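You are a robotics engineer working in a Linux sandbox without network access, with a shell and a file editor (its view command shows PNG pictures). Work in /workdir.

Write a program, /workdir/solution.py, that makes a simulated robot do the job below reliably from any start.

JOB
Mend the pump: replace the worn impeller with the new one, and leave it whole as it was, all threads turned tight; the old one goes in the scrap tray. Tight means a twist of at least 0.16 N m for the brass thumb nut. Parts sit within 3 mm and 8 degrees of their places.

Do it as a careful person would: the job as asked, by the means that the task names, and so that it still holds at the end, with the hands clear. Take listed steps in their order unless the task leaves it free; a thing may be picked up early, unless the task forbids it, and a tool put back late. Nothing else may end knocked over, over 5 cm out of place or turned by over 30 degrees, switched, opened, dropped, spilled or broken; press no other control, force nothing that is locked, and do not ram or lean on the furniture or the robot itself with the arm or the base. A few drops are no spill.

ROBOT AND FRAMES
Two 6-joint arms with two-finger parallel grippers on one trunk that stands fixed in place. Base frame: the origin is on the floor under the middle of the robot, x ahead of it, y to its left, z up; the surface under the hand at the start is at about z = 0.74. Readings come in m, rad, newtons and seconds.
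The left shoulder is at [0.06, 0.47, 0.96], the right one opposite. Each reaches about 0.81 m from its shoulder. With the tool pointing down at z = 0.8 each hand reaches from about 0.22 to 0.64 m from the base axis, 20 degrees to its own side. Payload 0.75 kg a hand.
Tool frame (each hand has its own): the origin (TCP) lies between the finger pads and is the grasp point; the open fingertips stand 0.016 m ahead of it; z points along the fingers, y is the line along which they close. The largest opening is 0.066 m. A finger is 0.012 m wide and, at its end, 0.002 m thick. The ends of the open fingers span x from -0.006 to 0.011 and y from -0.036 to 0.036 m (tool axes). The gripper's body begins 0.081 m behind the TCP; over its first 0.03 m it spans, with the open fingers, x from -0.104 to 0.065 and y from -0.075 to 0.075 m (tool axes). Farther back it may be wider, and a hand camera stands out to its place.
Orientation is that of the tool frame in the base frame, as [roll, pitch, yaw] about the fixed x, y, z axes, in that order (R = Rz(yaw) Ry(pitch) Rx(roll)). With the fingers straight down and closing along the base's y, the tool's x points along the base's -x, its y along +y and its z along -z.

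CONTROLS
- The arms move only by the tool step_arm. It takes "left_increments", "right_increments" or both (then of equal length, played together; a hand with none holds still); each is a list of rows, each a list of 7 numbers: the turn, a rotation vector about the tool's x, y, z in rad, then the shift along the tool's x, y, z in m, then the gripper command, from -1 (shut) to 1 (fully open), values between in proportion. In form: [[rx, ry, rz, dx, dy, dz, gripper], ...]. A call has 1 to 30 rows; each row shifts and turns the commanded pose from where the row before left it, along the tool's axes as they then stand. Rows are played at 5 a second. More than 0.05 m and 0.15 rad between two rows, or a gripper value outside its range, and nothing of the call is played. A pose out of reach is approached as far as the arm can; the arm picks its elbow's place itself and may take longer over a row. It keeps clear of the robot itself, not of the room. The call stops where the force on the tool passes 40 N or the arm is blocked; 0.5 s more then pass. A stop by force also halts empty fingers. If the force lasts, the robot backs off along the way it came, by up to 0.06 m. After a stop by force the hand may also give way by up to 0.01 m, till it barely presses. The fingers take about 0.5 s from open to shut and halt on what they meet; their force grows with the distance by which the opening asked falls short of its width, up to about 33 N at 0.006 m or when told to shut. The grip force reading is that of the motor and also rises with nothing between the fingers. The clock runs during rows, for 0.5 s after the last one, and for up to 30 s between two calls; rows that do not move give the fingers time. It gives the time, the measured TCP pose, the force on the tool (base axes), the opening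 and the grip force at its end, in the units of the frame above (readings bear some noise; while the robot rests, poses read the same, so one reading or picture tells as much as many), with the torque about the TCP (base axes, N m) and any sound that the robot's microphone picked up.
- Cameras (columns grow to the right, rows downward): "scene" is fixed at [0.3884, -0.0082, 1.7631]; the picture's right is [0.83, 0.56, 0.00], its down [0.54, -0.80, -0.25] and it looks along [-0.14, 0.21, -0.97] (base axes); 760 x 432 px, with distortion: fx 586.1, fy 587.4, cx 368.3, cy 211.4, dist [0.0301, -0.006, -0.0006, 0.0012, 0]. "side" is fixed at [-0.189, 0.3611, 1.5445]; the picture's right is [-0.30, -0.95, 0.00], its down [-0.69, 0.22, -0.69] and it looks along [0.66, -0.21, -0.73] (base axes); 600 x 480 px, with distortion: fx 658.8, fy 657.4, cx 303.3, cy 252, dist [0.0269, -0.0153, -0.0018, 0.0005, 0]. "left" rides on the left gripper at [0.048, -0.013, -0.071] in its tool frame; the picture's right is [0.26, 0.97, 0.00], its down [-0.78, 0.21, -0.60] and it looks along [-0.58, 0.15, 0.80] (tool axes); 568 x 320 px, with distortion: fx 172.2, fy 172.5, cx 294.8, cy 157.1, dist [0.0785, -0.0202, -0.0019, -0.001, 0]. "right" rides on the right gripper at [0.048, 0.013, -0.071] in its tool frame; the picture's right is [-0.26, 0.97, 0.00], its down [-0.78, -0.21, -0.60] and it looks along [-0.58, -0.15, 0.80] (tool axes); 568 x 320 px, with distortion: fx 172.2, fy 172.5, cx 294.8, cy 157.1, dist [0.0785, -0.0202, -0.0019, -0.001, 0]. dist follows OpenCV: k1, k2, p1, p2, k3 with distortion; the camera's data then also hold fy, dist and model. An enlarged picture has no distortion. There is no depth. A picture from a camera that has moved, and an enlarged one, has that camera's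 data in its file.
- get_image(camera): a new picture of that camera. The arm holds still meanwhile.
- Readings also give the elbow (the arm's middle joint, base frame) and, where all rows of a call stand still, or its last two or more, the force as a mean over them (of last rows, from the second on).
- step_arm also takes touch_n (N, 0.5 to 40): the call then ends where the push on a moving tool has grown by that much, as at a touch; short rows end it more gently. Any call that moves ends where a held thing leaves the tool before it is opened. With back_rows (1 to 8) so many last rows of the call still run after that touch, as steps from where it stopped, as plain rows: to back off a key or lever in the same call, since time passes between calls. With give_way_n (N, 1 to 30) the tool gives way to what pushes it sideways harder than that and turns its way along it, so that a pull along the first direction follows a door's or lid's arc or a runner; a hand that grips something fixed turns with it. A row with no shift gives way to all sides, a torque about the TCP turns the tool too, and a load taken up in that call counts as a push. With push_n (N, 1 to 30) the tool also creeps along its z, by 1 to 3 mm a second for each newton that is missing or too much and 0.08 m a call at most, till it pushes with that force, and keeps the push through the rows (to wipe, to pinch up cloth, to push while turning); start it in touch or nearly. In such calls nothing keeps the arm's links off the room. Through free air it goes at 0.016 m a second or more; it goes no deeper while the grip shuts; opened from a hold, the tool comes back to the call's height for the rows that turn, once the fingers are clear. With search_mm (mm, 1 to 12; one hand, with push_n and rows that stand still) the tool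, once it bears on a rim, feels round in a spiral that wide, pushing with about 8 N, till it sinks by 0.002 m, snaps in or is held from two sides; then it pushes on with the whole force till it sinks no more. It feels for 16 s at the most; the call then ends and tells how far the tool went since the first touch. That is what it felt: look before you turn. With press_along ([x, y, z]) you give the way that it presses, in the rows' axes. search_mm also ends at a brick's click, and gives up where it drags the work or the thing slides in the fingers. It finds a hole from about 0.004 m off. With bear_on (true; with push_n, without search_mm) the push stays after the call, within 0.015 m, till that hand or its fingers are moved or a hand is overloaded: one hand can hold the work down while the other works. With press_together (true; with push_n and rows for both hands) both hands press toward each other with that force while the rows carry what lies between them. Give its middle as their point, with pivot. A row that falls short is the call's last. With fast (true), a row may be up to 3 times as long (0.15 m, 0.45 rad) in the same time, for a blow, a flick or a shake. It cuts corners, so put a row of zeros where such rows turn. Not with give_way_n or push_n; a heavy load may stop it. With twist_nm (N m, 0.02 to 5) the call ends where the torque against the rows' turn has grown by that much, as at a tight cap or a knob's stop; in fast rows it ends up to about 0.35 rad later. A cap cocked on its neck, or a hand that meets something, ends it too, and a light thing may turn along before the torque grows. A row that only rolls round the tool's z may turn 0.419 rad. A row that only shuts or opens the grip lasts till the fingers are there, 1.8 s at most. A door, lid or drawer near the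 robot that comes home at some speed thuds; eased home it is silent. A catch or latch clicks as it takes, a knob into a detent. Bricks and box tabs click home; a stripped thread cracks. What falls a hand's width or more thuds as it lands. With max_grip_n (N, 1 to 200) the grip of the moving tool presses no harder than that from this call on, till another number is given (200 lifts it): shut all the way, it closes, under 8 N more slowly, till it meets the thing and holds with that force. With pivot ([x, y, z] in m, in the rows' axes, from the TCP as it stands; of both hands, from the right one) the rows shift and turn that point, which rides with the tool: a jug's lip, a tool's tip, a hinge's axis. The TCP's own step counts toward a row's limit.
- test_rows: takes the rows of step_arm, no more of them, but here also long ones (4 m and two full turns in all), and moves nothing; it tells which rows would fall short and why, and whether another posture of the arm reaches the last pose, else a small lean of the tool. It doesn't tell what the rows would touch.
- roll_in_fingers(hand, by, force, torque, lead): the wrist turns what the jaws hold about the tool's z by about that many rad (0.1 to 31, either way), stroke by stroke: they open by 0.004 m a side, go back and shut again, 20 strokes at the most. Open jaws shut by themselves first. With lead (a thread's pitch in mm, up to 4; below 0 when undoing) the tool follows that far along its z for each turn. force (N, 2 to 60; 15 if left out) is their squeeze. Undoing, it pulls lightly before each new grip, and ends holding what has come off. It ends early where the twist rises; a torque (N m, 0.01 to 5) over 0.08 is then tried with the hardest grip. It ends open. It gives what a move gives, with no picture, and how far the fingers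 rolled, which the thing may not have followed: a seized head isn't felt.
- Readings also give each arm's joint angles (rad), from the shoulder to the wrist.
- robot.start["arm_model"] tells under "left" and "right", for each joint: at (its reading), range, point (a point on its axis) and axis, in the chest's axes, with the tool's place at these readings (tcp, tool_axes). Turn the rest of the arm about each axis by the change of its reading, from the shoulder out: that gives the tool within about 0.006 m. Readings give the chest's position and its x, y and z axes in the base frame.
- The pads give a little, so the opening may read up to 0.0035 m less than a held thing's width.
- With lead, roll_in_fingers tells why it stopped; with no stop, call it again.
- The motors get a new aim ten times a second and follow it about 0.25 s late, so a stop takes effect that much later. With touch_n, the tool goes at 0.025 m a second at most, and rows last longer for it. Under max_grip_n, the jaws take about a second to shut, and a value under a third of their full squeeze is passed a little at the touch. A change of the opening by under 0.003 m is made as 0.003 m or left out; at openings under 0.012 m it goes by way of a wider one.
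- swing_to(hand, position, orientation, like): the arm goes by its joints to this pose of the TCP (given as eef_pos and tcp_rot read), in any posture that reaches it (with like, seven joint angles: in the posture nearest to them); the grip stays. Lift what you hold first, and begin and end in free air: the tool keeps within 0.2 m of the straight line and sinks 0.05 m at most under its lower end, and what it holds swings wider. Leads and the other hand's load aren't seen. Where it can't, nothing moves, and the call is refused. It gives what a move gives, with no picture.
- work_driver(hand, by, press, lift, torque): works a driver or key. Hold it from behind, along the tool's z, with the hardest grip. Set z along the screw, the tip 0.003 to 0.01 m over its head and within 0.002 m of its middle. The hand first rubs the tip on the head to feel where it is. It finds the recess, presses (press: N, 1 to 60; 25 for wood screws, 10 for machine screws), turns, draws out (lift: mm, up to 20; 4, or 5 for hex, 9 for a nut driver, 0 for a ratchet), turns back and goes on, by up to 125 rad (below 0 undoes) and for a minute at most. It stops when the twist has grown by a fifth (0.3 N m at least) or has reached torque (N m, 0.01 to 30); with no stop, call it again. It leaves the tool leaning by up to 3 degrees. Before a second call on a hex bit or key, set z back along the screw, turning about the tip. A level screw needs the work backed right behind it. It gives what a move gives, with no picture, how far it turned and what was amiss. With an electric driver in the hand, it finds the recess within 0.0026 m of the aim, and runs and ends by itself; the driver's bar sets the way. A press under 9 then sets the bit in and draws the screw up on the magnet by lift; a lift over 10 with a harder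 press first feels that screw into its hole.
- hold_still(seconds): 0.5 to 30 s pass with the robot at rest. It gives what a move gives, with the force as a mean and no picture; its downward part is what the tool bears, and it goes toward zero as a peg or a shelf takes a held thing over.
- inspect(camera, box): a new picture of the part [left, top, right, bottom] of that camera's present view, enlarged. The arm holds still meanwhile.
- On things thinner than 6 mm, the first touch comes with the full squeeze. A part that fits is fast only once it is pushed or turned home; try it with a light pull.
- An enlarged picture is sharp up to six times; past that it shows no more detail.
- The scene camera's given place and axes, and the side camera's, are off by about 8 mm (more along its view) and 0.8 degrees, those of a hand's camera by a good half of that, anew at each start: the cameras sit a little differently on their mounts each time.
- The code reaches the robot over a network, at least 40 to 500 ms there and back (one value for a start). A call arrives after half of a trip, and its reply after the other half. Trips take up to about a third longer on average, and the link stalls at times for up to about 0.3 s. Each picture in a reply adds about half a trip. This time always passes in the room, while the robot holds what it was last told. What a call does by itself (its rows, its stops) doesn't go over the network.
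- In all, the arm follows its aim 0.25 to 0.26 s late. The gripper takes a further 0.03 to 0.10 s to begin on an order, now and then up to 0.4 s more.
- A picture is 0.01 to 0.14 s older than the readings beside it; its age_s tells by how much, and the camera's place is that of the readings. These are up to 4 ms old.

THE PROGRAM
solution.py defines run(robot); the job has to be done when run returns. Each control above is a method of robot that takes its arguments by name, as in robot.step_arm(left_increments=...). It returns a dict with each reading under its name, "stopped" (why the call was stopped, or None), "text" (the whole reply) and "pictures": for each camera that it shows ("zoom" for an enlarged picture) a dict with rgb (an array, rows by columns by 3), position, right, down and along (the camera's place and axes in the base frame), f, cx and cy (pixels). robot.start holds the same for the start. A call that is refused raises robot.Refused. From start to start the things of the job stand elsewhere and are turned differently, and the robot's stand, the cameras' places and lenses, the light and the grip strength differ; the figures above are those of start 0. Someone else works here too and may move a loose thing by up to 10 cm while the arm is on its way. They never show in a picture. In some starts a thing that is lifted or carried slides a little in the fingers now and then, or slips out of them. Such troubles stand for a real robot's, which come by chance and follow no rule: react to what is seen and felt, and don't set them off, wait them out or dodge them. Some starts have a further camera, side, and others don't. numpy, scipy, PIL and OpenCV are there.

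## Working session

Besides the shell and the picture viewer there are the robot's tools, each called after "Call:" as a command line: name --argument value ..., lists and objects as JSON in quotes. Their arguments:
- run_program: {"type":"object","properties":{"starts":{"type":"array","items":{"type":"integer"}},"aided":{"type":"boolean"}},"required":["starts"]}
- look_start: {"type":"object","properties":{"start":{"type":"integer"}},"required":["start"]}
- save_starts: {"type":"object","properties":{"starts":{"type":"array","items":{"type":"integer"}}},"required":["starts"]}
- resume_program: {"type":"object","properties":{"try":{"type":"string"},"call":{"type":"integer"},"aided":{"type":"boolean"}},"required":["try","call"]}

Start 0 reads:
t: 0.0
left_eef_pos: [0.3124, 0.4504, 1.0865]
left_tcp_rot: [3.14, -0.007, -3.142]
left_ft_force: [0.3, -0.4, -0.1]
left_torque: [0.01, -0.05, 0.0]
left_grip_width: 0.066
left_finger_force: 0.1
left_joint angles: [0.079, -0.34, 0.0, 1.833, 0.0, 1.658, 0.077]
left_elbow: [0.0161, 0.4731, 1.2631]
right_eef_pos: [0.2907, 0.0034, 1.0502]
right_tcp_rot: [-3.134, -0.002, -3.14]
right_ft_force: [0.0, 0.2, -0.9]
right_torque: [0.03, -0.01, -0.02]
right_grip_width: 0.066
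right_finger_force: 0.0
right_joint angles: [1.117, 0.77, 0.0, 0.405, 0.0, 1.976, 1.115]
right_elbow: [0.1699, -0.2441, 1.1341]
chest position: [-0.0001, -0.0001, 0.9601]
chest axes: [[1.0, 0.0002, 0.0], [-0.0002, 1.0, 0.0], [0.0, 0.0, 1.0]]
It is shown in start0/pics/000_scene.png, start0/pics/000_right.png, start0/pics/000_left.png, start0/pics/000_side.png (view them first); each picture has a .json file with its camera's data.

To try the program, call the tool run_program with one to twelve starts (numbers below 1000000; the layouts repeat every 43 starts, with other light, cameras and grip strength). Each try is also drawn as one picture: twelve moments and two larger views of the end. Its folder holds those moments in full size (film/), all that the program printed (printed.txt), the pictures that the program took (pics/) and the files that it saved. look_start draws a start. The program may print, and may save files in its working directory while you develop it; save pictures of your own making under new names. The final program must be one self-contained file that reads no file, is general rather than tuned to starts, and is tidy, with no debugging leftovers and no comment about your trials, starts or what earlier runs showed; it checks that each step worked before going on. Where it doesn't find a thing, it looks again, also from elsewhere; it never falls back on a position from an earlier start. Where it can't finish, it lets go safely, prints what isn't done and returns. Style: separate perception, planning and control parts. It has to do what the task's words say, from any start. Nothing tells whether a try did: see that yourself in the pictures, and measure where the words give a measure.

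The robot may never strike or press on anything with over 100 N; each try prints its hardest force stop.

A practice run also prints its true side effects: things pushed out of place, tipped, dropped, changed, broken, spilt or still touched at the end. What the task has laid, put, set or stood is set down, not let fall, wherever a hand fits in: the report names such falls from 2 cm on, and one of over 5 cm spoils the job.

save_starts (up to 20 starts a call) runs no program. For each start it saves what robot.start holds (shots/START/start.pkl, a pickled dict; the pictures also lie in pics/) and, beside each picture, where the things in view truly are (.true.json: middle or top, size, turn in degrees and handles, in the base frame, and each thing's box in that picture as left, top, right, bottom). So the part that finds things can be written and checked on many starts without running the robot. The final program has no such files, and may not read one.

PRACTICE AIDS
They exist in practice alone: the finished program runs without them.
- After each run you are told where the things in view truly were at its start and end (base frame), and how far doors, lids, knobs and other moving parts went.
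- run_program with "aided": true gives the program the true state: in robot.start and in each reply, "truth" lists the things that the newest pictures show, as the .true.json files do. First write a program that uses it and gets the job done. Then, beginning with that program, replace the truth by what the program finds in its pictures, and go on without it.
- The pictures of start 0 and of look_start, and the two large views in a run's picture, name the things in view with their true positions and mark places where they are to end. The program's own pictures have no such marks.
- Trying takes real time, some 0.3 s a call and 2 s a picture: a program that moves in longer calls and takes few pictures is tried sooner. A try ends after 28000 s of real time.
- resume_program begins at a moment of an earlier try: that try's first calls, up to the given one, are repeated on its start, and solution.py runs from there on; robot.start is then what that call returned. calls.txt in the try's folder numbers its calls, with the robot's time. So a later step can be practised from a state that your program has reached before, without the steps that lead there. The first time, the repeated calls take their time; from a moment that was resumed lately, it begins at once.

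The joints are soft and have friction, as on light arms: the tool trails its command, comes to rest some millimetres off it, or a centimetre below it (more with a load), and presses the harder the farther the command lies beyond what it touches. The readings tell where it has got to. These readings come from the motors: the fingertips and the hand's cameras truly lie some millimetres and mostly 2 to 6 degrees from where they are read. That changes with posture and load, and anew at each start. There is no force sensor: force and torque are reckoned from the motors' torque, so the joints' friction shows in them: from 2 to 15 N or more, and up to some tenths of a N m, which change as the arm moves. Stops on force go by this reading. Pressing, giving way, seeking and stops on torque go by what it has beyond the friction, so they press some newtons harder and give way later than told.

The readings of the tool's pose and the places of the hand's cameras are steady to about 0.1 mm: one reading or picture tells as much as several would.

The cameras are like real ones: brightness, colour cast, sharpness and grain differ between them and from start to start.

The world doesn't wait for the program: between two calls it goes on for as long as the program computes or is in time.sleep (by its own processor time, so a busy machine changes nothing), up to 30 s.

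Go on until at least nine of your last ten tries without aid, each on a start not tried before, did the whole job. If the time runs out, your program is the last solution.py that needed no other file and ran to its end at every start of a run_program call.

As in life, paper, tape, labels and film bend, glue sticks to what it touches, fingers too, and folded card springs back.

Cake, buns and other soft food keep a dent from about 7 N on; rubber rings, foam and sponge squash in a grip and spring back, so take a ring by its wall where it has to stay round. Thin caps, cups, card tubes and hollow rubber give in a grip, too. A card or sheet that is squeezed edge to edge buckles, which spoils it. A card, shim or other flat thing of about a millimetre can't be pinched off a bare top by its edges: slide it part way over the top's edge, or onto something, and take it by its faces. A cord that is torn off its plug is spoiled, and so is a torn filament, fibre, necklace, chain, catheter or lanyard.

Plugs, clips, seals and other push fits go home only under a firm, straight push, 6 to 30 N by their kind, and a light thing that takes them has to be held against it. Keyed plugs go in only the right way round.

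```bash
cd /workdir; ls -laR . | head -60; cat start0/pics/*.json; nproc; free -g; python3 --version; pip list 2>/dev/null
```

```text
.:
total 16
drwxr-xr-x  4 agent agent 4096 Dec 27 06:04 .
drwxr-xr-x 22 root  root  4096 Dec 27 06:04 ..
drwxr-xr-x  2 agent agent 4096 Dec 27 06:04 pics
drwxr-xr-x  3 agent agent 4096 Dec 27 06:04 start0

./pics:
total 8
drwxr-xr-x 2 agent agent 4096 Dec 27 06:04 .
drwxr-xr-x 4 agent agent 4096 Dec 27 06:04 ..

./start0:
total 12
drwxr-xr-x 3 agent agent 4096 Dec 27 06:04 .
drwxr-xr-x 4 agent agent 4096 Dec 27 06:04 ..
drwxr-xr-x 2 agent agent 4096 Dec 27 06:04 pics

./start0/pics:
total 1380
drwxr-xr-x 2 agent agent   4096 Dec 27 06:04 .
drwxr-xr-x 3 agent agent   4096 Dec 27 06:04 ..
-rw-r--r-- 1 agent agent    277 Jan  1  1970 000_left.json
-rw-r--r-- 1 agent agent 273187 Jan  1  1970 000_left.png
-rw-r--r-- 1 agent agent    273 Jan  1  1970 000_right.json
-rw-r--r-- 1 agent agent 219789 Jan  1  1970 000_right.png
-rw-r--r-- 1 agent agent    274 Jan  1  1970 000_scene.json
-rw-r--r-- 1 agent agent 517236 Jan  1  1970 000_scene.png
-rw-r--r-- 1 agent agent    278 Jan  1  1970 000_side.json
-rw-r--r-- 1 agent agent 371530 Jan  1  1970 000_side.png
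{"position": [0.2656, 0.4381, 1.1575], "right": [-0.2571, 0.9664, 0.0018], "down": [0.7795, 0.2062, 0.5914], "along": [0.5712, 0.1535, -0.8064], "f": 172.2, "cx": 294.8, "cy": 157.1, "fy": 172.5, "dist": [0.0785, -0.0202, -0.0019, -0.001, 0], "model": "radial", "age_s": 0.046}{"position": [0.2441, 0.0173, 1.12], "right": [0.2538, 0.9672, -0.008], "down": [0.777, -0.1989, 0.5972], "along": [0.576, -0.1578, -0.802], "f": 172.2, "cx": 294.8, "cy": 157.1, "fy": 172.5, "dist": [0.0785, -0.0202, -0.0019, -0.001, 0], "model": "radial", "age_s": 0.044}{"position": [0.3884, -0.0082, 1.7631], "right": [0.8276, 0.5613, 0.0], "down": [0.5436, -0.8015, -0.2494], "along": [-0.14, 0.2064, -0.9684], "f": 586.1, "cx": 368.3, "cy": 211.4, "fy": 587.4, "dist": [0.0301, -0.006, -0.0006, 0.0012, 0], "model": "radial", "age_s": 0.032}{"position": [-0.189, 0.3611, 1.5445], "right": [-0.3009, -0.9537, 0.0], "down": [-0.6928, 0.2186, -0.6872], "along": [0.6554, -0.2068, -0.7264], "f": 658.8, "cx": 303.3, "cy": 252.0, "fy": 657.4, "dist": [0.0269, -0.0153, -0.0018, 0.0005, 0], "model": "radial", "age_s": 0.032}2
               total        used        free      shared  buff/cache   available
Mem:               3           0           3           0           0           3
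Swap:              0           0           0
Python 3.13.15
```

View /workdir/start0/pics/000_scene.png

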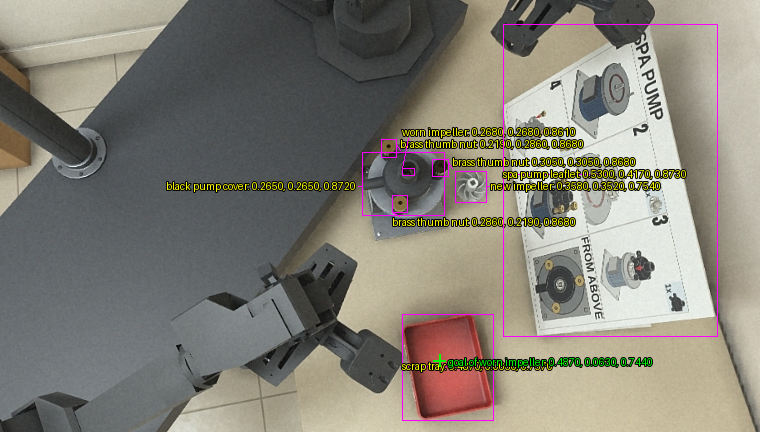

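View /workdir/start0/pics/000_right.png

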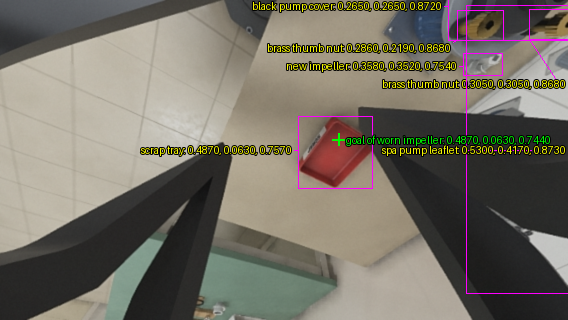

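View /workdir/start0/pics/000_left.png

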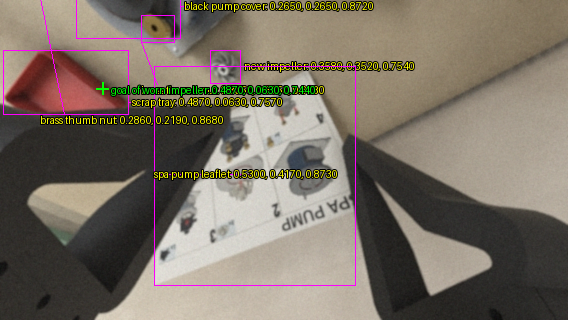

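View /workdir/start0/pics/000_side.png

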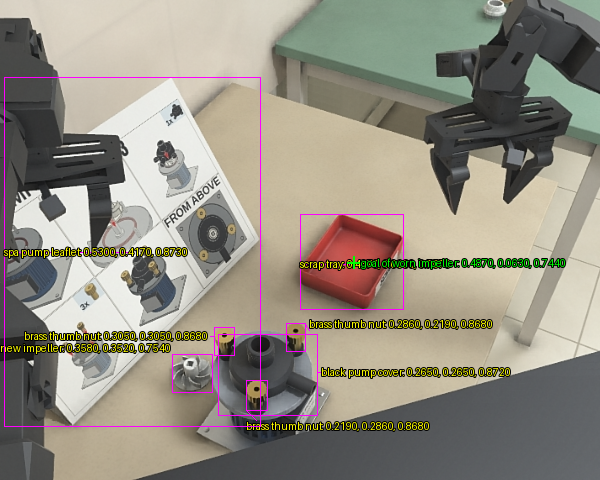

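Call:
save_starts --starts '[0,1,2,3,4,5,6,7,8,9,10,11,12,13,14,15,16,17,18,19]'

```text
shots/0: start.pkl, pics/000_scene.true.json, pics/000_right.true.json, pics/000_left.true.json, pics/000_side.true.json
shots/1: start.pkl, pics/000_scene.true.json, pics/000_right.true.json, pics/000_left.true.json, pics/000_side.true.json
shots/2: start.pkl, pics/000_scene.true.json, pics/000_right.true.json, pics/000_left.true.json, pics/000_side.true.json
shots/3: start.pkl, pics/000_scene.true.json, pics/000_right.true.json, pics/000_left.true.json, pics/000_side.true.json
shots/4: start.pkl, pics/000_scene.true.json, pics/000_right.true.json, pics/000_left.true.json, pics/000_side.true.json
shots/5: start.pkl, pics/000_scene.true.json, pics/000_right.true.json, pics/000_left.true.json, pics/000_side.true.json
shots/6: start.pkl, pics/000_scene.true.json, pics/000_right.true.json, pics/000_left.true.json, pics/000_side.true.json
shots/7: start.pkl, pics/000_scene.true.json, pics/000_right.true.json, pics/000_left.true.json, pics/000_side.true.json
shots/8: start.pkl, pics/000_scene.true.json, pics/000_right.true.json, pics/000_left.true.json, pics/000_side.true.json
shots/9: start.pkl, pics/000_scene.true.json, pics/000_right.true.json, pics/000_left.true.json, pics/000_side.true.json
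shots/10: start.pkl, pics/000_scene.true.json, pics/000_right.true.json, pics/000_left.true.json, pics/000_side.true.json
shots/11: start.pkl, pics/000_scene.true.json, pics/000_right.true.json, pics/000_left.true.json, pics/000_side.true.json
shots/12: start.pkl, pics/000_scene.true.json, pics/000_right.true.json, pics/000_left.true.json, pics/000_side.true.json
shots/13: start.pkl, pics/000_scene.true.json, pics/000_right.true.json, pics/000_left.true.json, pics/000_side.true.json
shots/14: start.pkl, pics/000_scene.true.json, pics/000_right.true.json, pics/000_left.true.json, pics/000_side.true.json
shots/15: start.pkl, pics/000_scene.true.json, pics/000_right.true.json, pics/000_left.true.json, pics/000_side.true.json
shots/16: start.pkl, pics/000_scene.true.json, pics/000_right.true.json, pics/000_left.true.json, pics/000_side.true.json
shots/17: start.pkl, pics/000_scene.true.json, pics/000_right.true.json, pics/000_left.true.json, pics/000_side.true.json
shots/18: start.pkl, pics/000_scene.true.json, pics/000_right.true.json, pics/000_left.true.json, pics/000_side.true.json
shots/19: start.pkl, pics/000_scene.true.json, pics/000_right.true.json, pics/000_left.true.json, pics/000_side.true.json
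```

```bash
cd /workdir; ls shots/0 shots/0/pics; cat shots/0/pics/*scene.true.json; python3 -c "
import pickle
d=pickle.load(open('shots/0/start.pkl','rb'))
for k,v in d.items():
    if k!='pictures': print(k,':',v)
print({k:{a:(b if a!='rgb' else b.shape) for a,b in v.items()} for k,v in d['pictures'].items()})
"; python3 -c "import numpy,scipy,cv2,PIL;print(numpy.__version__,scipy.__version__,cv2.__version__,PIL.__version__)"; python3 -c "import matplotlib"; python3 -c "import torch"; which gcc g++ cc
```

```text
shots/0:
pics
start.pkl

shots/0/pics:
000_left.json
000_left.png
000_left.true.json
000_right.json
000_right.png
000_right.true.json
000_scene.json
000_scene.png
000_scene.true.json
000_side.json
000_side.png
000_side.true.json
{"time_s": 0.0, "things": [{"name": "new impeller", "centre": [0.358, 0.352, 0.754], "size": [0.056, 0.056, 0.028], "yaw": -27.0, "tilt": 0, "foot_top_z": [0.74, 0.768], "box": [455, 171, 486, 202]}, {"name": "black pump cover", "centre": [0.265, 0.265, 0.872], "size": [0.115, 0.134, 0.056], "yaw": -45.0, "tilt": 0, "foot_top_z": [0.844, 0.9], "box": [362, 152, 444, 215]}, {"name": "brass thumb nut", "centre": [0.305, 0.305, 0.868], "size": [0.024, 0.024, 0.033], "yaw": -45.0, "tilt": 0, "foot_top_z": [0.852, 0.885], "box": [432, 159, 448, 176]}, {"name": "brass thumb nut", "centre": [0.219, 0.286, 0.868], "size": [0.024, 0.024, 0.033], "yaw": -45.0, "tilt": 0, "foot_top_z": [0.852, 0.885], "box": [381, 139, 396, 157]}, {"name": "brass thumb nut", "centre": [0.286, 0.219, 0.868], "size": [0.024, 0.024, 0.033], "yaw": -45.0, "tilt": 0, "foot_top_z": [0.852, 0.885], "box": [392, 195, 407, 212]}, {"name": "worn impeller", "centre": [0.268, 0.268, 0.861], "size": [0.056, 0.056, 0.028], "yaw": -45.0, "tilt": 0, "foot_top_z": [0.847, 0.875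], "box": [402, 168, 414, 175]}, {"name": "pump scrap", "top": [0.487, 0.063, 0.744], "size": [0.144, 0.114], "yaw": -45.0}, {"name": "spa pump leaflet", "centre": [0.53, 0.417, 0.873], "size": [0.42, 0.193, 0.265], "yaw": -51.0, "tilt": 0, "foot_top_z": [0.74, 1.005], "box": [503, 24, 717, 336]}, {"name": "scrap tray", "centre": [0.487, 0.063, 0.757], "size": [0.15, 0.12, 0.035], "yaw": -45.0, "tilt": 0, "foot_top_z": [0.74, 0.775], "box": [402, 314, 493, 420]}]}stopped : None
text : t: 0.0
left_eef_pos: [0.3124, 0.4504, 1.0865]
left_tcp_rot: [3.14, -0.007, -3.142]
left_ft_force: [0.3, -0.4, -0.1]
left_torque: [0.01, -0.05, 0.0]
left_grip_width: 0.066
left_finger_force: 0.1
left_joint angles: [0.079, -0.34, 0.0, 1.833, 0.0, 1.658, 0.077]
left_elbow: [0.0161, 0.4731, 1.2631]
right_eef_pos: [0.2907, 0.0034, 1.0502]
right_tcp_rot: [-3.134, -0.002, -3.14]
right_ft_force: [0.0, 0.2, -0.9]
right_torque: [0.03, -0.01, -0.02]
right_grip_width: 0.066
right_finger_force: 0.0
right_joint angles: [1.117, 0.77, 0.0, 0.405, 0.0, 1.976, 1.115]
right_elbow: [0.1699, -0.2441, 1.1341]
chest position: [-0.0001, -0.0001, 0.9601]
chest axes: [[1.0, 0.0002, 0.0], [-0.0002, 1.0, 0.0], [0.0, 0.0, 1.0]]
t : 0.0
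left_eef_pos : [0.3124, 0.4504, 1.0865]
left_tcp_rot : [3.14, -0.007, -3.142]
left_ft_force : [0.3, -0.4, -0.1]
left_torque : [0.01, -0.05, 0.0]
left_grip_width : 0.066
left_finger_force : 0.1
left_joint angles : [0.079, -0.34, 0.0, 1.833, 0.0, 1.658, 0.077]
left_elbow : [0.0161, 0.4731, 1.2631]
right_eef_pos : [0.2907, 0.0034, 1.0502]
right_tcp_rot : [-3.134, -0.002, -3.14]
right_ft_force : [0.0, 0.2, -0.9]
right_torque : [0.03, -0.01, -0.02]
right_grip_width : 0.066
right_finger_force : 0.0
right_joint angles : [1.117, 0.77, 0.0, 0.405, 0.0, 1.976, 1.115]
right_elbow : [0.1699, -0.2441, 1.1341]
chest position : [-0.0001, -0.0001, 0.9601]
chest axes : [[1.0, 0.0002, 0.0], [-0.0002, 1.0, 0.0], [0.0, 0.0, 1.0]]
arm_model : {'left': {'at': [0.07802, -0.34069, 0.0, 1.83242, -0.00017, 1.65841, 0.07714], 'range': [[-3.05433, 3.05433], [-1.81514, 1.22173], [0.0, 0.0], [0.03491, 3.10669], [-3.05433, 3.05433], [-1.8326, 2.19911], [-3.05433, 3.05433]], 'point': [[0.06, 0.47, -0.048], [0.06, 0.47, 0.0], [0.06, 0.47, 0.0], [0.016, 0.4734, 0.3027], [0.2148, 0.4579, 0.3184], [0.3142, 0.4501, 0.3263], [0.3133, 0.4502, 0.2216]], 'axis': [[0.0, 0.0, -1.0], [0.078, 0.997, 0.0], [0.0, 0.0, 0.0], [0.078, 0.997, 0.0], [-0.9938, 0.0778, -0.0789], [0.078, 0.997, 0.0003], [0.0086, -0.0009, 1.0]], 'slides': [False, False, False, False, False, False, False], 'tcp': [0.3125, 0.4503, 0.1266], 'tool_axes': [[-1.0, 0.0001, 0.0078], [0.0002, 1.0, 0.0009], [-0.0078, 0.0009, -1.0]]}, 'right': {'at': [1.11736, 0.76952, 0.0, 0.40457, -0.00017, 1.97554, 1.11561], 'range': [[-3.05433, 3.05433], [-1.81514, 1.22173], [0.0, 0.0], [0.03491, 3.10669], [-3.05433, 3.05433], [-1.8326, 2.19911], [-3.05433, 3.05433]], 'point': [[0.06, -0.47, -0.0481], [0.06, -0.47, 0.0], [0.06, -0.47, 0.0], [0.1702, -0.2439, 0.1741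], [0.251, -0.0781, 0.2514], [0.2914, 0.0048, 0.29], [0.291, 0.0041, 0.1853]], 'axis': [[0.0, 0.0, 1.0], [-0.8989, 0.4381, 0.0], [0.0, 0.0, 0.0], [-0.8989, 0.4381, 0.0], [0.404, 0.8291, 0.3865], [-0.8989, 0.4381, -0.0001], [-0.0034, -0.0072, -1.0]], 'slides': [False, False, False, False, False, False, False], 'tcp': [0.2908, 0.0034, 0.0903], 'tool_axes': [[-1.0, -0.0009, 0.0026], [-0.0009, 1.0, -0.0072], [-0.0026, -0.0072, -1.0]]}}
{'scene': {'position': array([ 0.3884, -0.0082,  1.7631]), 'right': array([0.8276, 0.5613, 0.    ]), 'down': array([ 0.5436, -0.8015, -0.2494]), 'along': array([-0.14  ,  0.2064, -0.9684]), 'f': 586.1, 'cx': 368.3, 'cy': 211.4, 'fy': 587.4, 'dist': array([ 0.0301, -0.006 , -0.0006,  0.0012,  0.    ]), 'model': 'radial', 'age_s': 0.032, 'rgb': (432, 760, 3)}, 'right': {'position': array([0.2441, 0.0173, 1.12  ]), 'right': array([ 0.2538,  0.9672, -0.008 ]), 'down': array([ 0.777 , -0.1989,  0.5972]), 'along': array([ 0.576 , -0.1578, -0.802 ]), 'f': 172.2, 'cx': 294.8, 'cy': 157.1, 'fy': 172.5, 'dist': array([ 0.0785, -0.0202, -0.0019, -0.001 ,  0.    ]), 'model': 'radial', 'age_s': 0.044, 'rgb': (320, 568, 3)}, 'left': {'position': array([0.2656, 0.4381, 1.1575]), 'right': array([-0.2571,  0.9664,  0.0018]), 'down': array([0.7795, 0.2062, 0.5914]), 'along': array([ 0.5712,  0.1535, -0.8064]), 'f': 172.2, 'cx': 294.8, 'cy': 157.1, 'fy': 172.5, 'dist': array([ 0.0785, -0.0202, -0.0019, -0.001 ,  0.    ]), 'model': 'radial', 'age_s': 0.046, 'rgb': (320, 568, 3)}, 'side': {'position': array([-0.189 ,  0.3611,  1.5445]), 'right': array([-0.3009, -0.9537,  0.    ]), 'down': array([-0.6928,  0.2186, -0.6872]), 'along': array([ 0.6554, -0.2068, -0.7264]), 'f': 658.8, 'cx': 303.3, 'cy': 252.0, 'fy': 657.4, 'dist': array([ 0.0269, -0.0153, -0.0018,  0.0005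,  0.    ]), 'model': 'radial', 'age_s': 0.032, 'rgb': (480, 600, 3)}}
2.3.5 1.16.1 4.12.0 12.3.0Traceback (most recent call last):
  File "<string>", line 1, in <module>
    import matplotlib
ModuleNotFoundError: No module named 'matplotlib'
Traceback (most recent call last):
  File "<string>", line 1, in <module>
    import torch
ModuleNotFoundError: No module named 'torch'
which: no gcc in (/usr/local/sbin:/usr/local/bin:/usr/sbin:/usr/bin:/sbin:/bin)
which: no g++ in (/usr/local/sbin:/usr/local/bin:/usr/sbin:/usr/bin:/sbin:/bin)
which: no cc in (/usr/local/sbin:/usr/local/bin:/usr/sbin:/usr/bin:/sbin:/bin)
```

Call:
save_starts --starts '[20,21,22,23,24,25,26,27,28,29,30,31,32,33,34,35,36,37,38,39]'

```text
shots/20: start.pkl, pics/000_scene.true.json, pics/000_right.true.json, pics/000_left.true.json, pics/000_side.true.json
shots/21: start.pkl, pics/000_scene.true.json, pics/000_right.true.json, pics/000_left.true.json, pics/000_side.true.json
shots/22: start.pkl, pics/000_scene.true.json, pics/000_right.true.json, pics/000_left.true.json, pics/000_side.true.json
shots/23: start.pkl, pics/000_scene.true.json, pics/000_right.true.json, pics/000_left.true.json, pics/000_side.true.json
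shots/24: start.pkl, pics/000_scene.true.json, pics/000_right.true.json, pics/000_left.true.json, pics/000_side.true.json
shots/25: start.pkl, pics/000_scene.true.json, pics/000_right.true.json, pics/000_left.true.json, pics/000_side.true.json
shots/26: start.pkl, pics/000_scene.true.json, pics/000_right.true.json, pics/000_left.true.json, pics/000_side.true.json
shots/27: start.pkl, pics/000_scene.true.json, pics/000_right.true.json, pics/000_left.true.json, pics/000_side.true.json
shots/28: start.pkl, pics/000_scene.true.json, pics/000_right.true.json, pics/000_left.true.json, pics/000_side.true.json
shots/29: start.pkl, pics/000_scene.true.json, pics/000_right.true.json, pics/000_left.true.json, pics/000_side.true.json
shots/30: start.pkl, pics/000_scene.true.json, pics/000_right.true.json, pics/000_left.true.json, pics/000_side.true.json
shots/31: start.pkl, pics/000_scene.true.json, pics/000_right.true.json, pics/000_left.true.json, pics/000_side.true.json
shots/32: start.pkl, pics/000_scene.true.json, pics/000_right.true.json, pics/000_left.true.json, pics/000_side.true.json
shots/33: start.pkl, pics/000_scene.true.json, pics/000_right.true.json, pics/000_left.true.json, pics/000_side.true.json
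shots/34: start.pkl, pics/000_scene.true.json, pics/000_right.true.json, pics/000_left.true.json, pics/000_side.true.json
shots/35: start.pkl, pics/000_scene.true.json, pics/000_right.true.json, pics/000_left.true.json, pics/000_side.true.json
shots/36: start.pkl, pics/000_scene.true.json, pics/000_right.true.json, pics/000_left.true.json, pics/000_side.true.json
shots/37: start.pkl, pics/000_scene.true.json, pics/000_right.true.json, pics/000_left.true.json, pics/000_side.true.json
shots/38: start.pkl, pics/000_scene.true.json, pics/000_right.true.json, pics/000_left.true.json, pics/000_side.true.json
shots/39: start.pkl, pics/000_scene.true.json, pics/000_right.true.json, pics/000_left.true.json, pics/000_side.true.json
```

```bash
cd /workdir; mkdir -p tmp tools; cat > tools/mont.py <<'E'
import sys, cv2, numpy as np
def mont(ims, cols, out, scale=1.0, labels=None):
    ims=[cv2.imread(i) if isinstance(i,str) else i for i in ims]
    ims=[cv2.resize(i,None,fx=scale,fy=scale,interpolation=cv2.INTER_AREA if scale<1 else cv2.INTER_CUBIC) if scale!=1 else i for i in ims]
    h=max(i.shape[0] for i in ims); w=max(i.shape[1] for i in ims)
    rows=(len(ims)+cols-1)//cols
    M=np.zeros((rows*h,cols*w,3),np.uint8)
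    for k,i in enumerate(ims):
        r,c=divmod(k,cols); M[r*h:r*h+i.shape[0],c*w:c*w+i.shape[1]]=i
        if labels: cv2.putText(M,str(labels[k]),(c*w+3,r*h+16),0,0.55,(0,255,255),2)
    cv2.imwrite(out,M)
if __name__=='__main__':
    mont(sys.argv[4:],int(sys.argv[2]),sys.argv[1],float(sys.argv[3]),[s.split('/')[-1][:-4] for s in sys.argv[4:]])
E
python3 -c "
import sys; sys.path.insert(0,'tools')
from mont import mont
mont([f'shots/{i}/pics/000_scene.png' for i in range(12)],3,'tmp/a.png',0.85,list(range(12)))
mont([f'shots/{i}/pics/000_side.png' for i in range(12)],4,'tmp/b.png',0.8,list(range(12)))
"
```

```text
(no output)
```

View /workdir/tmp/a.png

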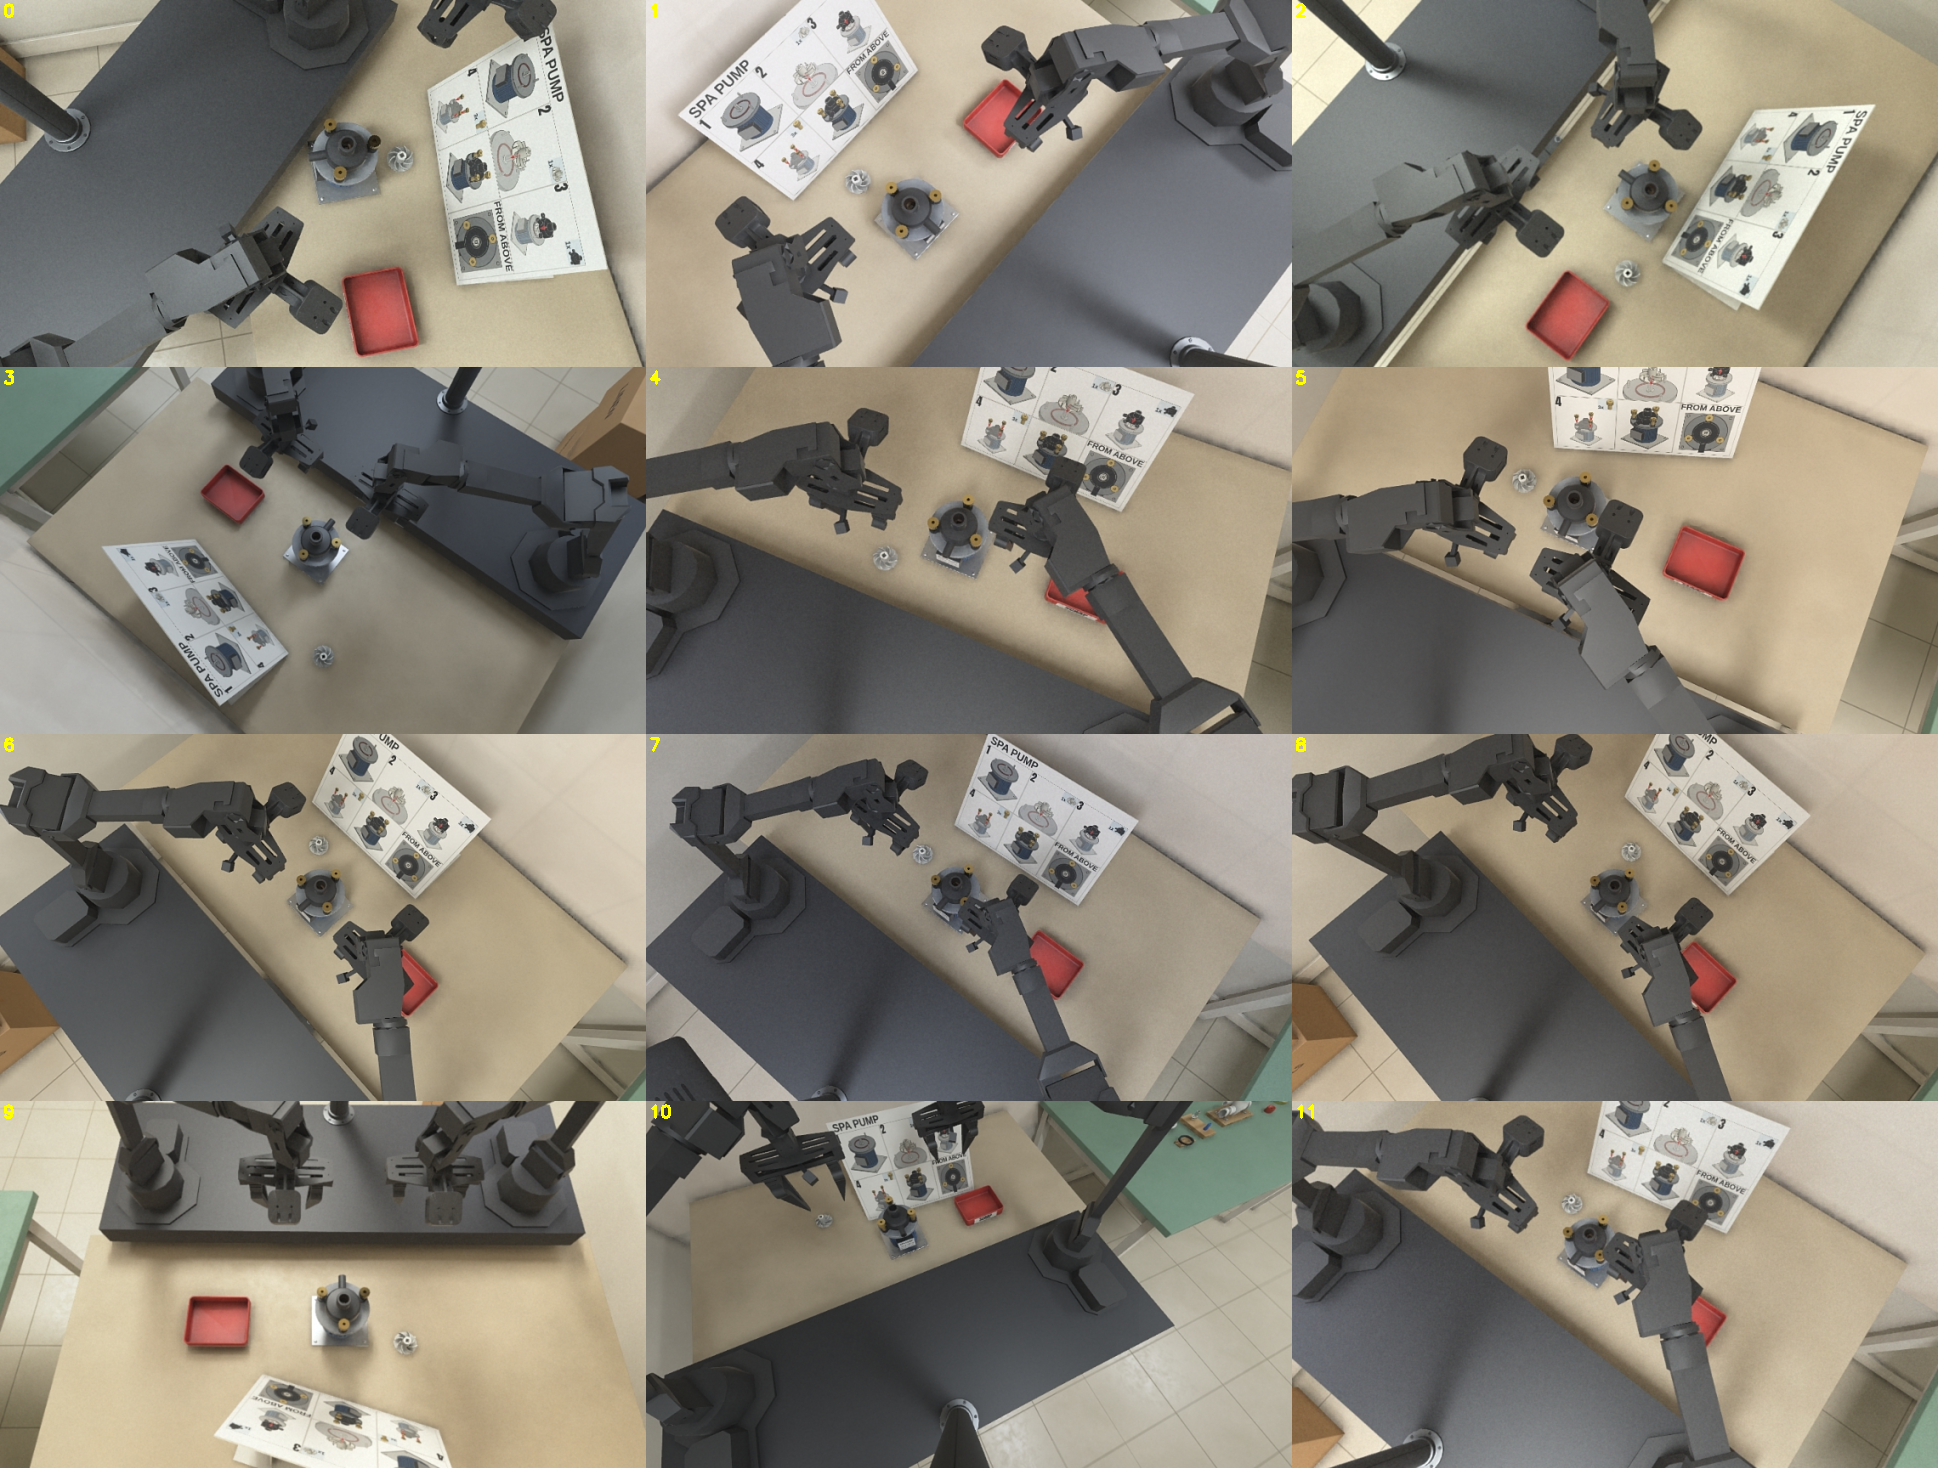

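View /workdir/tmp/b.png

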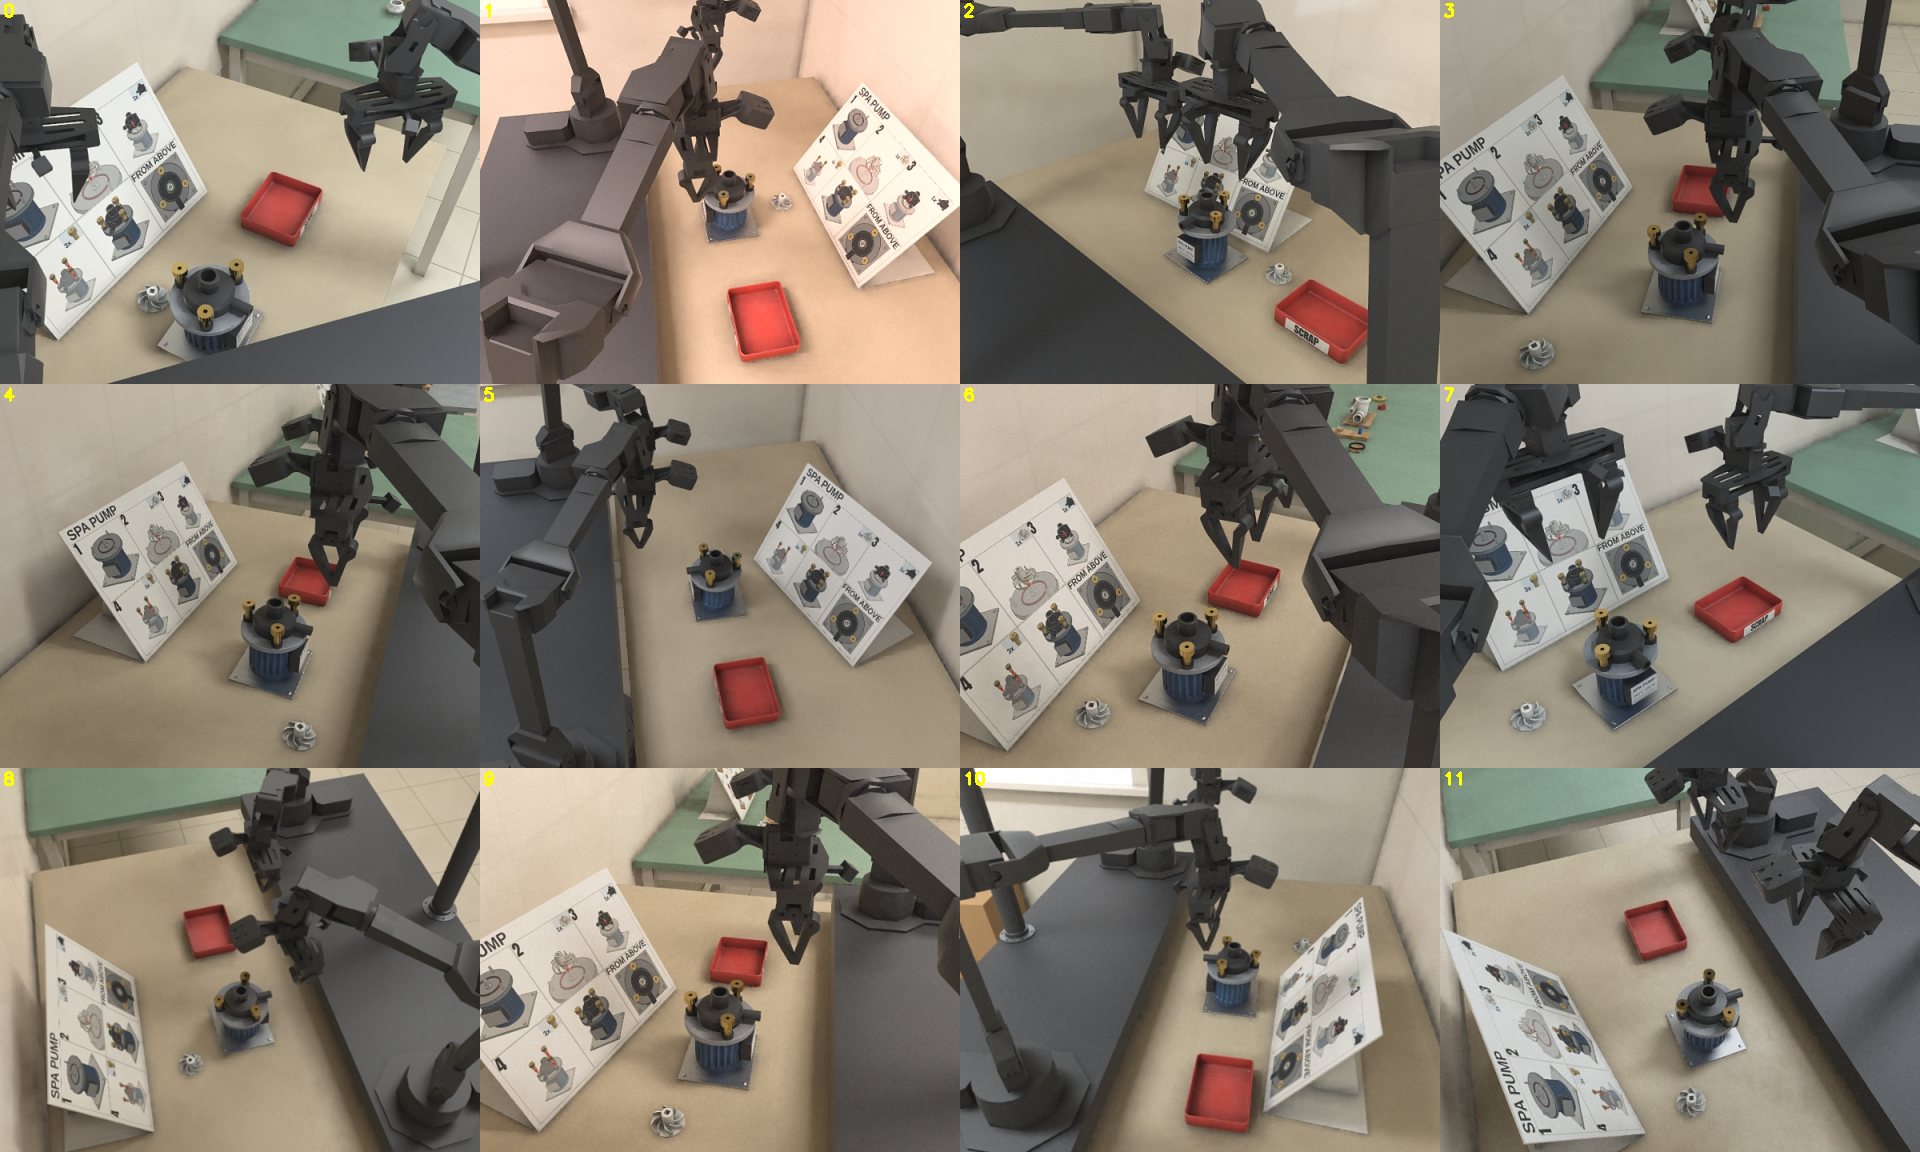

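Call:
save_starts --starts '[40,41,42,43,44,45,46,47,48,49,50,51,52,53,54,55,56,57,58,59]'

```text
shots/40: start.pkl, pics/000_scene.true.json, pics/000_right.true.json, pics/000_left.true.json, pics/000_side.true.json
shots/41: start.pkl, pics/000_scene.true.json, pics/000_right.true.json, pics/000_left.true.json, pics/000_side.true.json
shots/42: start.pkl, pics/000_scene.true.json, pics/000_right.true.json, pics/000_left.true.json, pics/000_side.true.json
shots/43: start.pkl, pics/000_scene.true.json, pics/000_right.true.json, pics/000_left.true.json, pics/000_side.true.json
shots/44: start.pkl, pics/000_scene.true.json, pics/000_right.true.json, pics/000_left.true.json, pics/000_side.true.json
shots/45: start.pkl, pics/000_scene.true.json, pics/000_right.true.json, pics/000_left.true.json, pics/000_side.true.json
shots/46: start.pkl, pics/000_scene.true.json, pics/000_right.true.json, pics/000_left.true.json, pics/000_side.true.json
shots/47: start.pkl, pics/000_scene.true.json, pics/000_right.true.json, pics/000_left.true.json, pics/000_side.true.json
shots/48: start.pkl, pics/000_scene.true.json, pics/000_right.true.json, pics/000_left.true.json, pics/000_side.true.json
shots/49: start.pkl, pics/000_scene.true.json, pics/000_right.true.json, pics/000_left.true.json, pics/000_side.true.json
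shots/50: start.pkl, pics/000_scene.true.json, pics/000_right.true.json, pics/000_left.true.json, pics/000_side.true.json
shots/51: start.pkl, pics/000_scene.true.json, pics/000_right.true.json, pics/000_left.true.json, pics/000_side.true.json
shots/52: start.pkl, pics/000_scene.true.json, pics/000_right.true.json, pics/000_left.true.json, pics/000_side.true.json
shots/53: start.pkl, pics/000_scene.true.json, pics/000_right.true.json, pics/000_left.true.json, pics/000_side.true.json
shots/54: start.pkl, pics/000_scene.true.json, pics/000_right.true.json, pics/000_left.true.json, pics/000_side.true.json
shots/55: start.pkl, pics/000_scene.true.json, pics/000_right.true.json, pics/000_left.true.json, pics/000_side.true.json
shots/56: start.pkl, pics/000_scene.true.json, pics/000_right.true.json, pics/000_left.true.json, pics/000_side.true.json
shots/57: start.pkl, pics/000_scene.true.json, pics/000_right.true.json, pics/000_left.true.json, pics/000_side.true.json
shots/58: start.pkl, pics/000_scene.true.json, pics/000_right.true.json, pics/000_left.true.json, pics/000_side.true.json
shots/59: start.pkl, pics/000_scene.true.json, pics/000_right.true.json, pics/000_left.true.json, pics/000_side.true.json
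```

```bash
cd /workdir; cat > tools/truth.py <<'E'
import json,glob,pickle,numpy as np
def things(s):
    out={}
    for f in sorted(glob.glob(f'/workdir/shots/{s}/pics/*.true.json')):
        for t in json.load(open(f))['things']:
            k=t['name']
            if 'nut' in k:
                l=out.setdefault('nuts',[])
                if not any(np.allclose(u['centre'],t['centre'],atol=.002) for u in l): l.append(t)
            else: out[k]=t
    return out
def start(s): return pickle.load(open(f'/workdir/shots/{s}/start.pkl','rb'))
E
python3 -c "
import sys; sys.path.insert(0,'tools')
from truth import *
for s in range(46):
    T=things(s); d=start(s)
    f=lambda k:(str(T[k]['centre'])+' %4d'%T[k]['yaw']) if k in T else '-'
    n=np.array([u['centre'] for u in T['nuts']]).mean(0)
    print(s,'P',n.round(3),int(T['black pump cover']['yaw']),'I',f('new impeller')[:14],'T',f('scrap tray'),'L',f('spa pump leaflet'),'sh',d['arm_model']['left']['point'][1][:2],round(d['chest position'][2],2),'S' if 'side' in d['pictures'] else '')
"
```

```text
0 P [0.27  0.27  0.868] -45 I [0.358, 0.352, T [0.487, 0.063, 0.757]  -45 L [0.53, 0.417, 0.873]  -51 sh [0.06, 0.47] 0.96 S
1 P [0.382 0.15  0.868] -90 I [0.533, 0.181, T [0.389, -0.15, 0.757]  -90 L - sh [0.06, 0.47] 0.96 S
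2 P [0.432 0.1   0.868] -90 I [0.493, -0.055 T [0.439, -0.2, 0.757]  -90 L [0.623, 0.225, 0.873]  -87 sh [0.06, 0.47] 0.96 S
3 P [ 0.382 -0.05   0.868] -90 I [0.591, 0.139, T [0.389, -0.35, 0.757]  -90 L [0.695, -0.163, 0.873] -101 sh [0.06, 0.47] 0.96 S
4 P [0.382 0.    0.868] -90 I [0.28, 0.141,  T [0.389, -0.3, 0.757]  -90 L [0.704, -0.12, 0.873]  -93 sh [0.06, 0.47] 0.96 S
5 P [0.432 0.    0.868] -90 I [0.455, 0.153, T [0.439, -0.3, 0.757]  -90 L - sh [0.06, 0.47] 0.96 S
6 P [0.432 0.1   0.868] -90 I [0.547, 0.23,  T [0.439, -0.2, 0.757]  -90 L - sh [0.06, 0.47] 0.96 S
7 P [0.382 0.1   0.868] -90 I [0.43, 0.262,  T [0.389, -0.2, 0.757]  -90 L - sh [0.06, 0.47] 0.96 S
8 P [0.382 0.15  0.868] -90 I [0.523, 0.222, T [0.389, -0.15, 0.757]  -90 L - sh [0.06, 0.47] 0.96 S
9 P [0.382 0.    0.868] -90 I [0.435, 0.16,  T [0.389, -0.3, 0.757]  -90 L - sh [0.06, 0.47] 0.96 S
10 P [ 0.382 -0.05   0.868] -90 I [0.568, 0.191, T [0.389, -0.35, 0.757]  -90 L [0.584, -0.173, 0.873]  -94 sh [0.06, 0.47] 0.96 S
11 P [0.382 0.    0.868] -90 I [0.464, 0.134, T [0.389, -0.3, 0.757]  -90 L - sh [0.06, 0.47] 0.96 S
12 P [0.382 0.05  0.868] -90 I [0.428, 0.276, T [0.389, -0.25, 0.757]  -90 L [0.593, 0.114, 0.873]  -91 sh [0.06, 0.47] 0.96 S
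13 P [0.432 0.15  0.868] -90 I [0.523, 0.397, T [0.439, -0.15, 0.757]  -90 L - sh [0.06, 0.47] 0.96 S
14 P [0.432 0.05  0.868] -90 I [0.437, 0.325, T [0.439, -0.25, 0.757]  -90 L - sh [0.06, 0.47] 0.96 S
15 P [0.382 0.05  0.868] -90 I [0.398, 0.283, T [0.389, -0.25, 0.757]  -90 L [0.645, -0.016, 0.873]  -82 sh [0.06, 0.47] 0.96 S
16 P [0.382 0.    0.868] -90 I [0.37, 0.143,  T [0.389, -0.3, 0.757]  -90 L - sh [0.06, 0.47] 0.96 S
17 P [ 0.382 -0.05   0.868] -90 I [0.408, -0.185 T [0.389, -0.35, 0.757]  -90 L - sh [0.06, 0.47] 0.96 S
18 P [ 0.382 -0.05   0.868] -90 I [0.261, 0.086, T [0.389, -0.35, 0.757]  -90 L [0.592, -0.006, 0.873]  -90 sh [0.06, 0.47] 0.96 S
19 P [0.382 0.05  0.868] -90 I [0.442, 0.196, T [0.389, -0.25, 0.757]  -90 L [0.685, -0.074, 0.873]  -87 sh [0.06, 0.47] 0.96 S
20 P [0.382 0.1   0.868] -90 I [0.395, 0.257, T [0.389, -0.2, 0.757]  -90 L [0.572, 0.062, 0.873]  -88 sh [0.06, 0.47] 0.96 S
21 P [0.382 0.    0.868] -90 I [0.229, 0.04,  T [0.389, -0.3, 0.757]  -90 L [0.63, 0.056, 0.873]  -85 sh [0.06, 0.47] 0.96 S
22 P [0.432 0.05  0.868] -90 I [0.403, 0.233, T [0.439, -0.25, 0.757]  -90 L [0.66, 0.041, 0.873]  -81 sh [0.06, 0.47] 0.96 S
23 P [ 0.382 -0.05   0.868] -90 I [0.45, 0.107,  T [0.389, -0.35, 0.757]  -90 L [0.677, -0.094, 0.873]  -77 sh [0.06, 0.47] 0.96 S
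24 P [0.382 0.15  0.868] -90 I [0.498, 0.22,  T [0.389, -0.15, 0.757]  -90 L - sh [0.06, 0.47] 0.96 S
25 P [0.382 0.15  0.868] -90 I [0.514, 0.254, T [0.389, -0.15, 0.757]  -90 L - sh [0.06, 0.47] 0.96 S
26 P [0.432 0.05  0.868] -90 I [0.594, 0.303, T [0.439, -0.25, 0.757]  -90 L [0.704, 0.029, 0.873]  -93 sh [0.06, 0.47] 0.96 S
27 P [0.432 0.    0.868] -90 I [0.397, 0.152, T [0.439, -0.3, 0.757]  -90 L - sh [0.06, 0.47] 0.96 S
28 P [0.382 0.1   0.868] -90 I [0.245, 0.108, T [0.389, -0.2, 0.757]  -90 L [0.645, 0.177, 0.873] -108 sh [0.06, 0.47] 0.96 S
29 P [ 0.382 -0.05   0.868] -90 I [0.261, -0.04, T [0.389, -0.35, 0.757]  -90 L - sh [0.06, 0.47] 0.96 S
30 P [0.382 0.1   0.868] -90 I [0.406, 0.308, T [0.389, -0.2, 0.757]  -90 L [0.693, 0.097, 0.873]  -93 sh [0.06, 0.47] 0.96 S
31 P [0.482 0.15  0.868] -90 I [0.529, 0.446, T [0.489, -0.15, 0.757]  -90 L - sh [0.06, 0.47] 0.96 S
32 P [0.382 0.05  0.868] -90 I [0.513, 0.229, T [0.389, -0.25, 0.757]  -90 L [0.595, -0.048, 0.873]  -85 sh [0.06, 0.47] 0.96 S
33 P [0.432 0.1   0.868] -90 I [0.337, 0.259, T [0.439, -0.2, 0.757]  -90 L [0.654, 0.168, 0.873] -100 sh [0.06, 0.47] 0.96 S
34 P [0.382 0.    0.868] -90 I [0.349, 0.167, T [0.389, -0.3, 0.757]  -90 L - sh [0.06, 0.47] 0.96 S
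35 P [0.382 0.15  0.868] -90 I [0.447, 0.262, T [0.389, -0.15, 0.757]  -90 L - sh [0.06, 0.47] 0.96 S
36 P [0.432 0.1   0.868] -90 I [0.55, 0.228,  T [0.439, -0.2, 0.757]  -90 L - sh [0.06, 0.47] 0.96 S
37 P [0.432 0.1   0.868] -90 I [0.538, 0.25,  T [0.439, -0.2, 0.757]  -90 L - sh [0.06, 0.47] 0.96 S
38 P [0.382 0.05  0.868] -90 I [0.353, 0.224, T [0.389, -0.25, 0.757]  -90 L - sh [0.06, 0.47] 0.96 S
39 P [0.382 0.05  0.868] -90 I [0.351, 0.183, T [0.389, -0.25, 0.757]  -90 L [0.687, -0.033, 0.873]  -75 sh [0.06, 0.47] 0.96 S
40 P [0.382 0.1   0.868] -90 I [0.315, 0.25,  T [0.389, -0.2, 0.757]  -90 L [0.586, -0.022, 0.873]  -93 sh [0.06, 0.47] 0.96 S
41 P [0.432 0.05  0.868] -90 I [0.495, 0.218, T [0.439, -0.25, 0.757]  -90 L - sh [0.06, 0.47] 0.96 S
42 P [0.382 0.1   0.868] -90 I [0.361, 0.266, T [0.389, -0.2, 0.757]  -90 L [0.6, 0.034, 0.873]  -93 sh [0.06, 0.47] 0.96 S
43 P [0.27  0.27  0.868] -45 I [0.358, 0.352, T [0.487, 0.063, 0.757]  -45 L [0.53, 0.416, 0.873]  -51 sh [0.06, 0.47] 0.96 S
44 P [0.382 0.15  0.868] -90 I [0.533, 0.181, T [0.389, -0.15, 0.757]  -90 L - sh [0.06, 0.47] 0.96 S
45 P [0.432 0.1   0.868] -90 I [0.493, -0.055 T [0.439, -0.2, 0.757]  -90 L [0.623, 0.225, 0.873]  -87 sh [0.06, 0.47] 0.96 S
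```

```bash
cd /workdir; cat > solution.py <<'E'
import numpy as np, cv2
def run(robot):
    print(robot.start.keys())
    print(dir(robot))
    print(robot.start['truth'])
    for cam,box in [('side',[0,100,300,460]),('side',[240,260,380,420]),('side',[200,400,280,460]),('scene',[340,320,440,440])]:
        r=robot.inspect(camera=cam,box=box)
        print(r['text'])
        print({k:{a:(b if a!='rgb' else b.shape) for a,b in v.items()} for k,v in r['pictures'].items()})
    r=robot.step_arm(left_increments=[[0,0,0,0,0,0.01,1]])
    print(r['text']); print(r.keys(), r['pictures'].keys())
    r=robot.test_rows(left_increments=[[0,0,0,0,0,0.1,1]])
    print(r)
E
```

```text
(no output)
```

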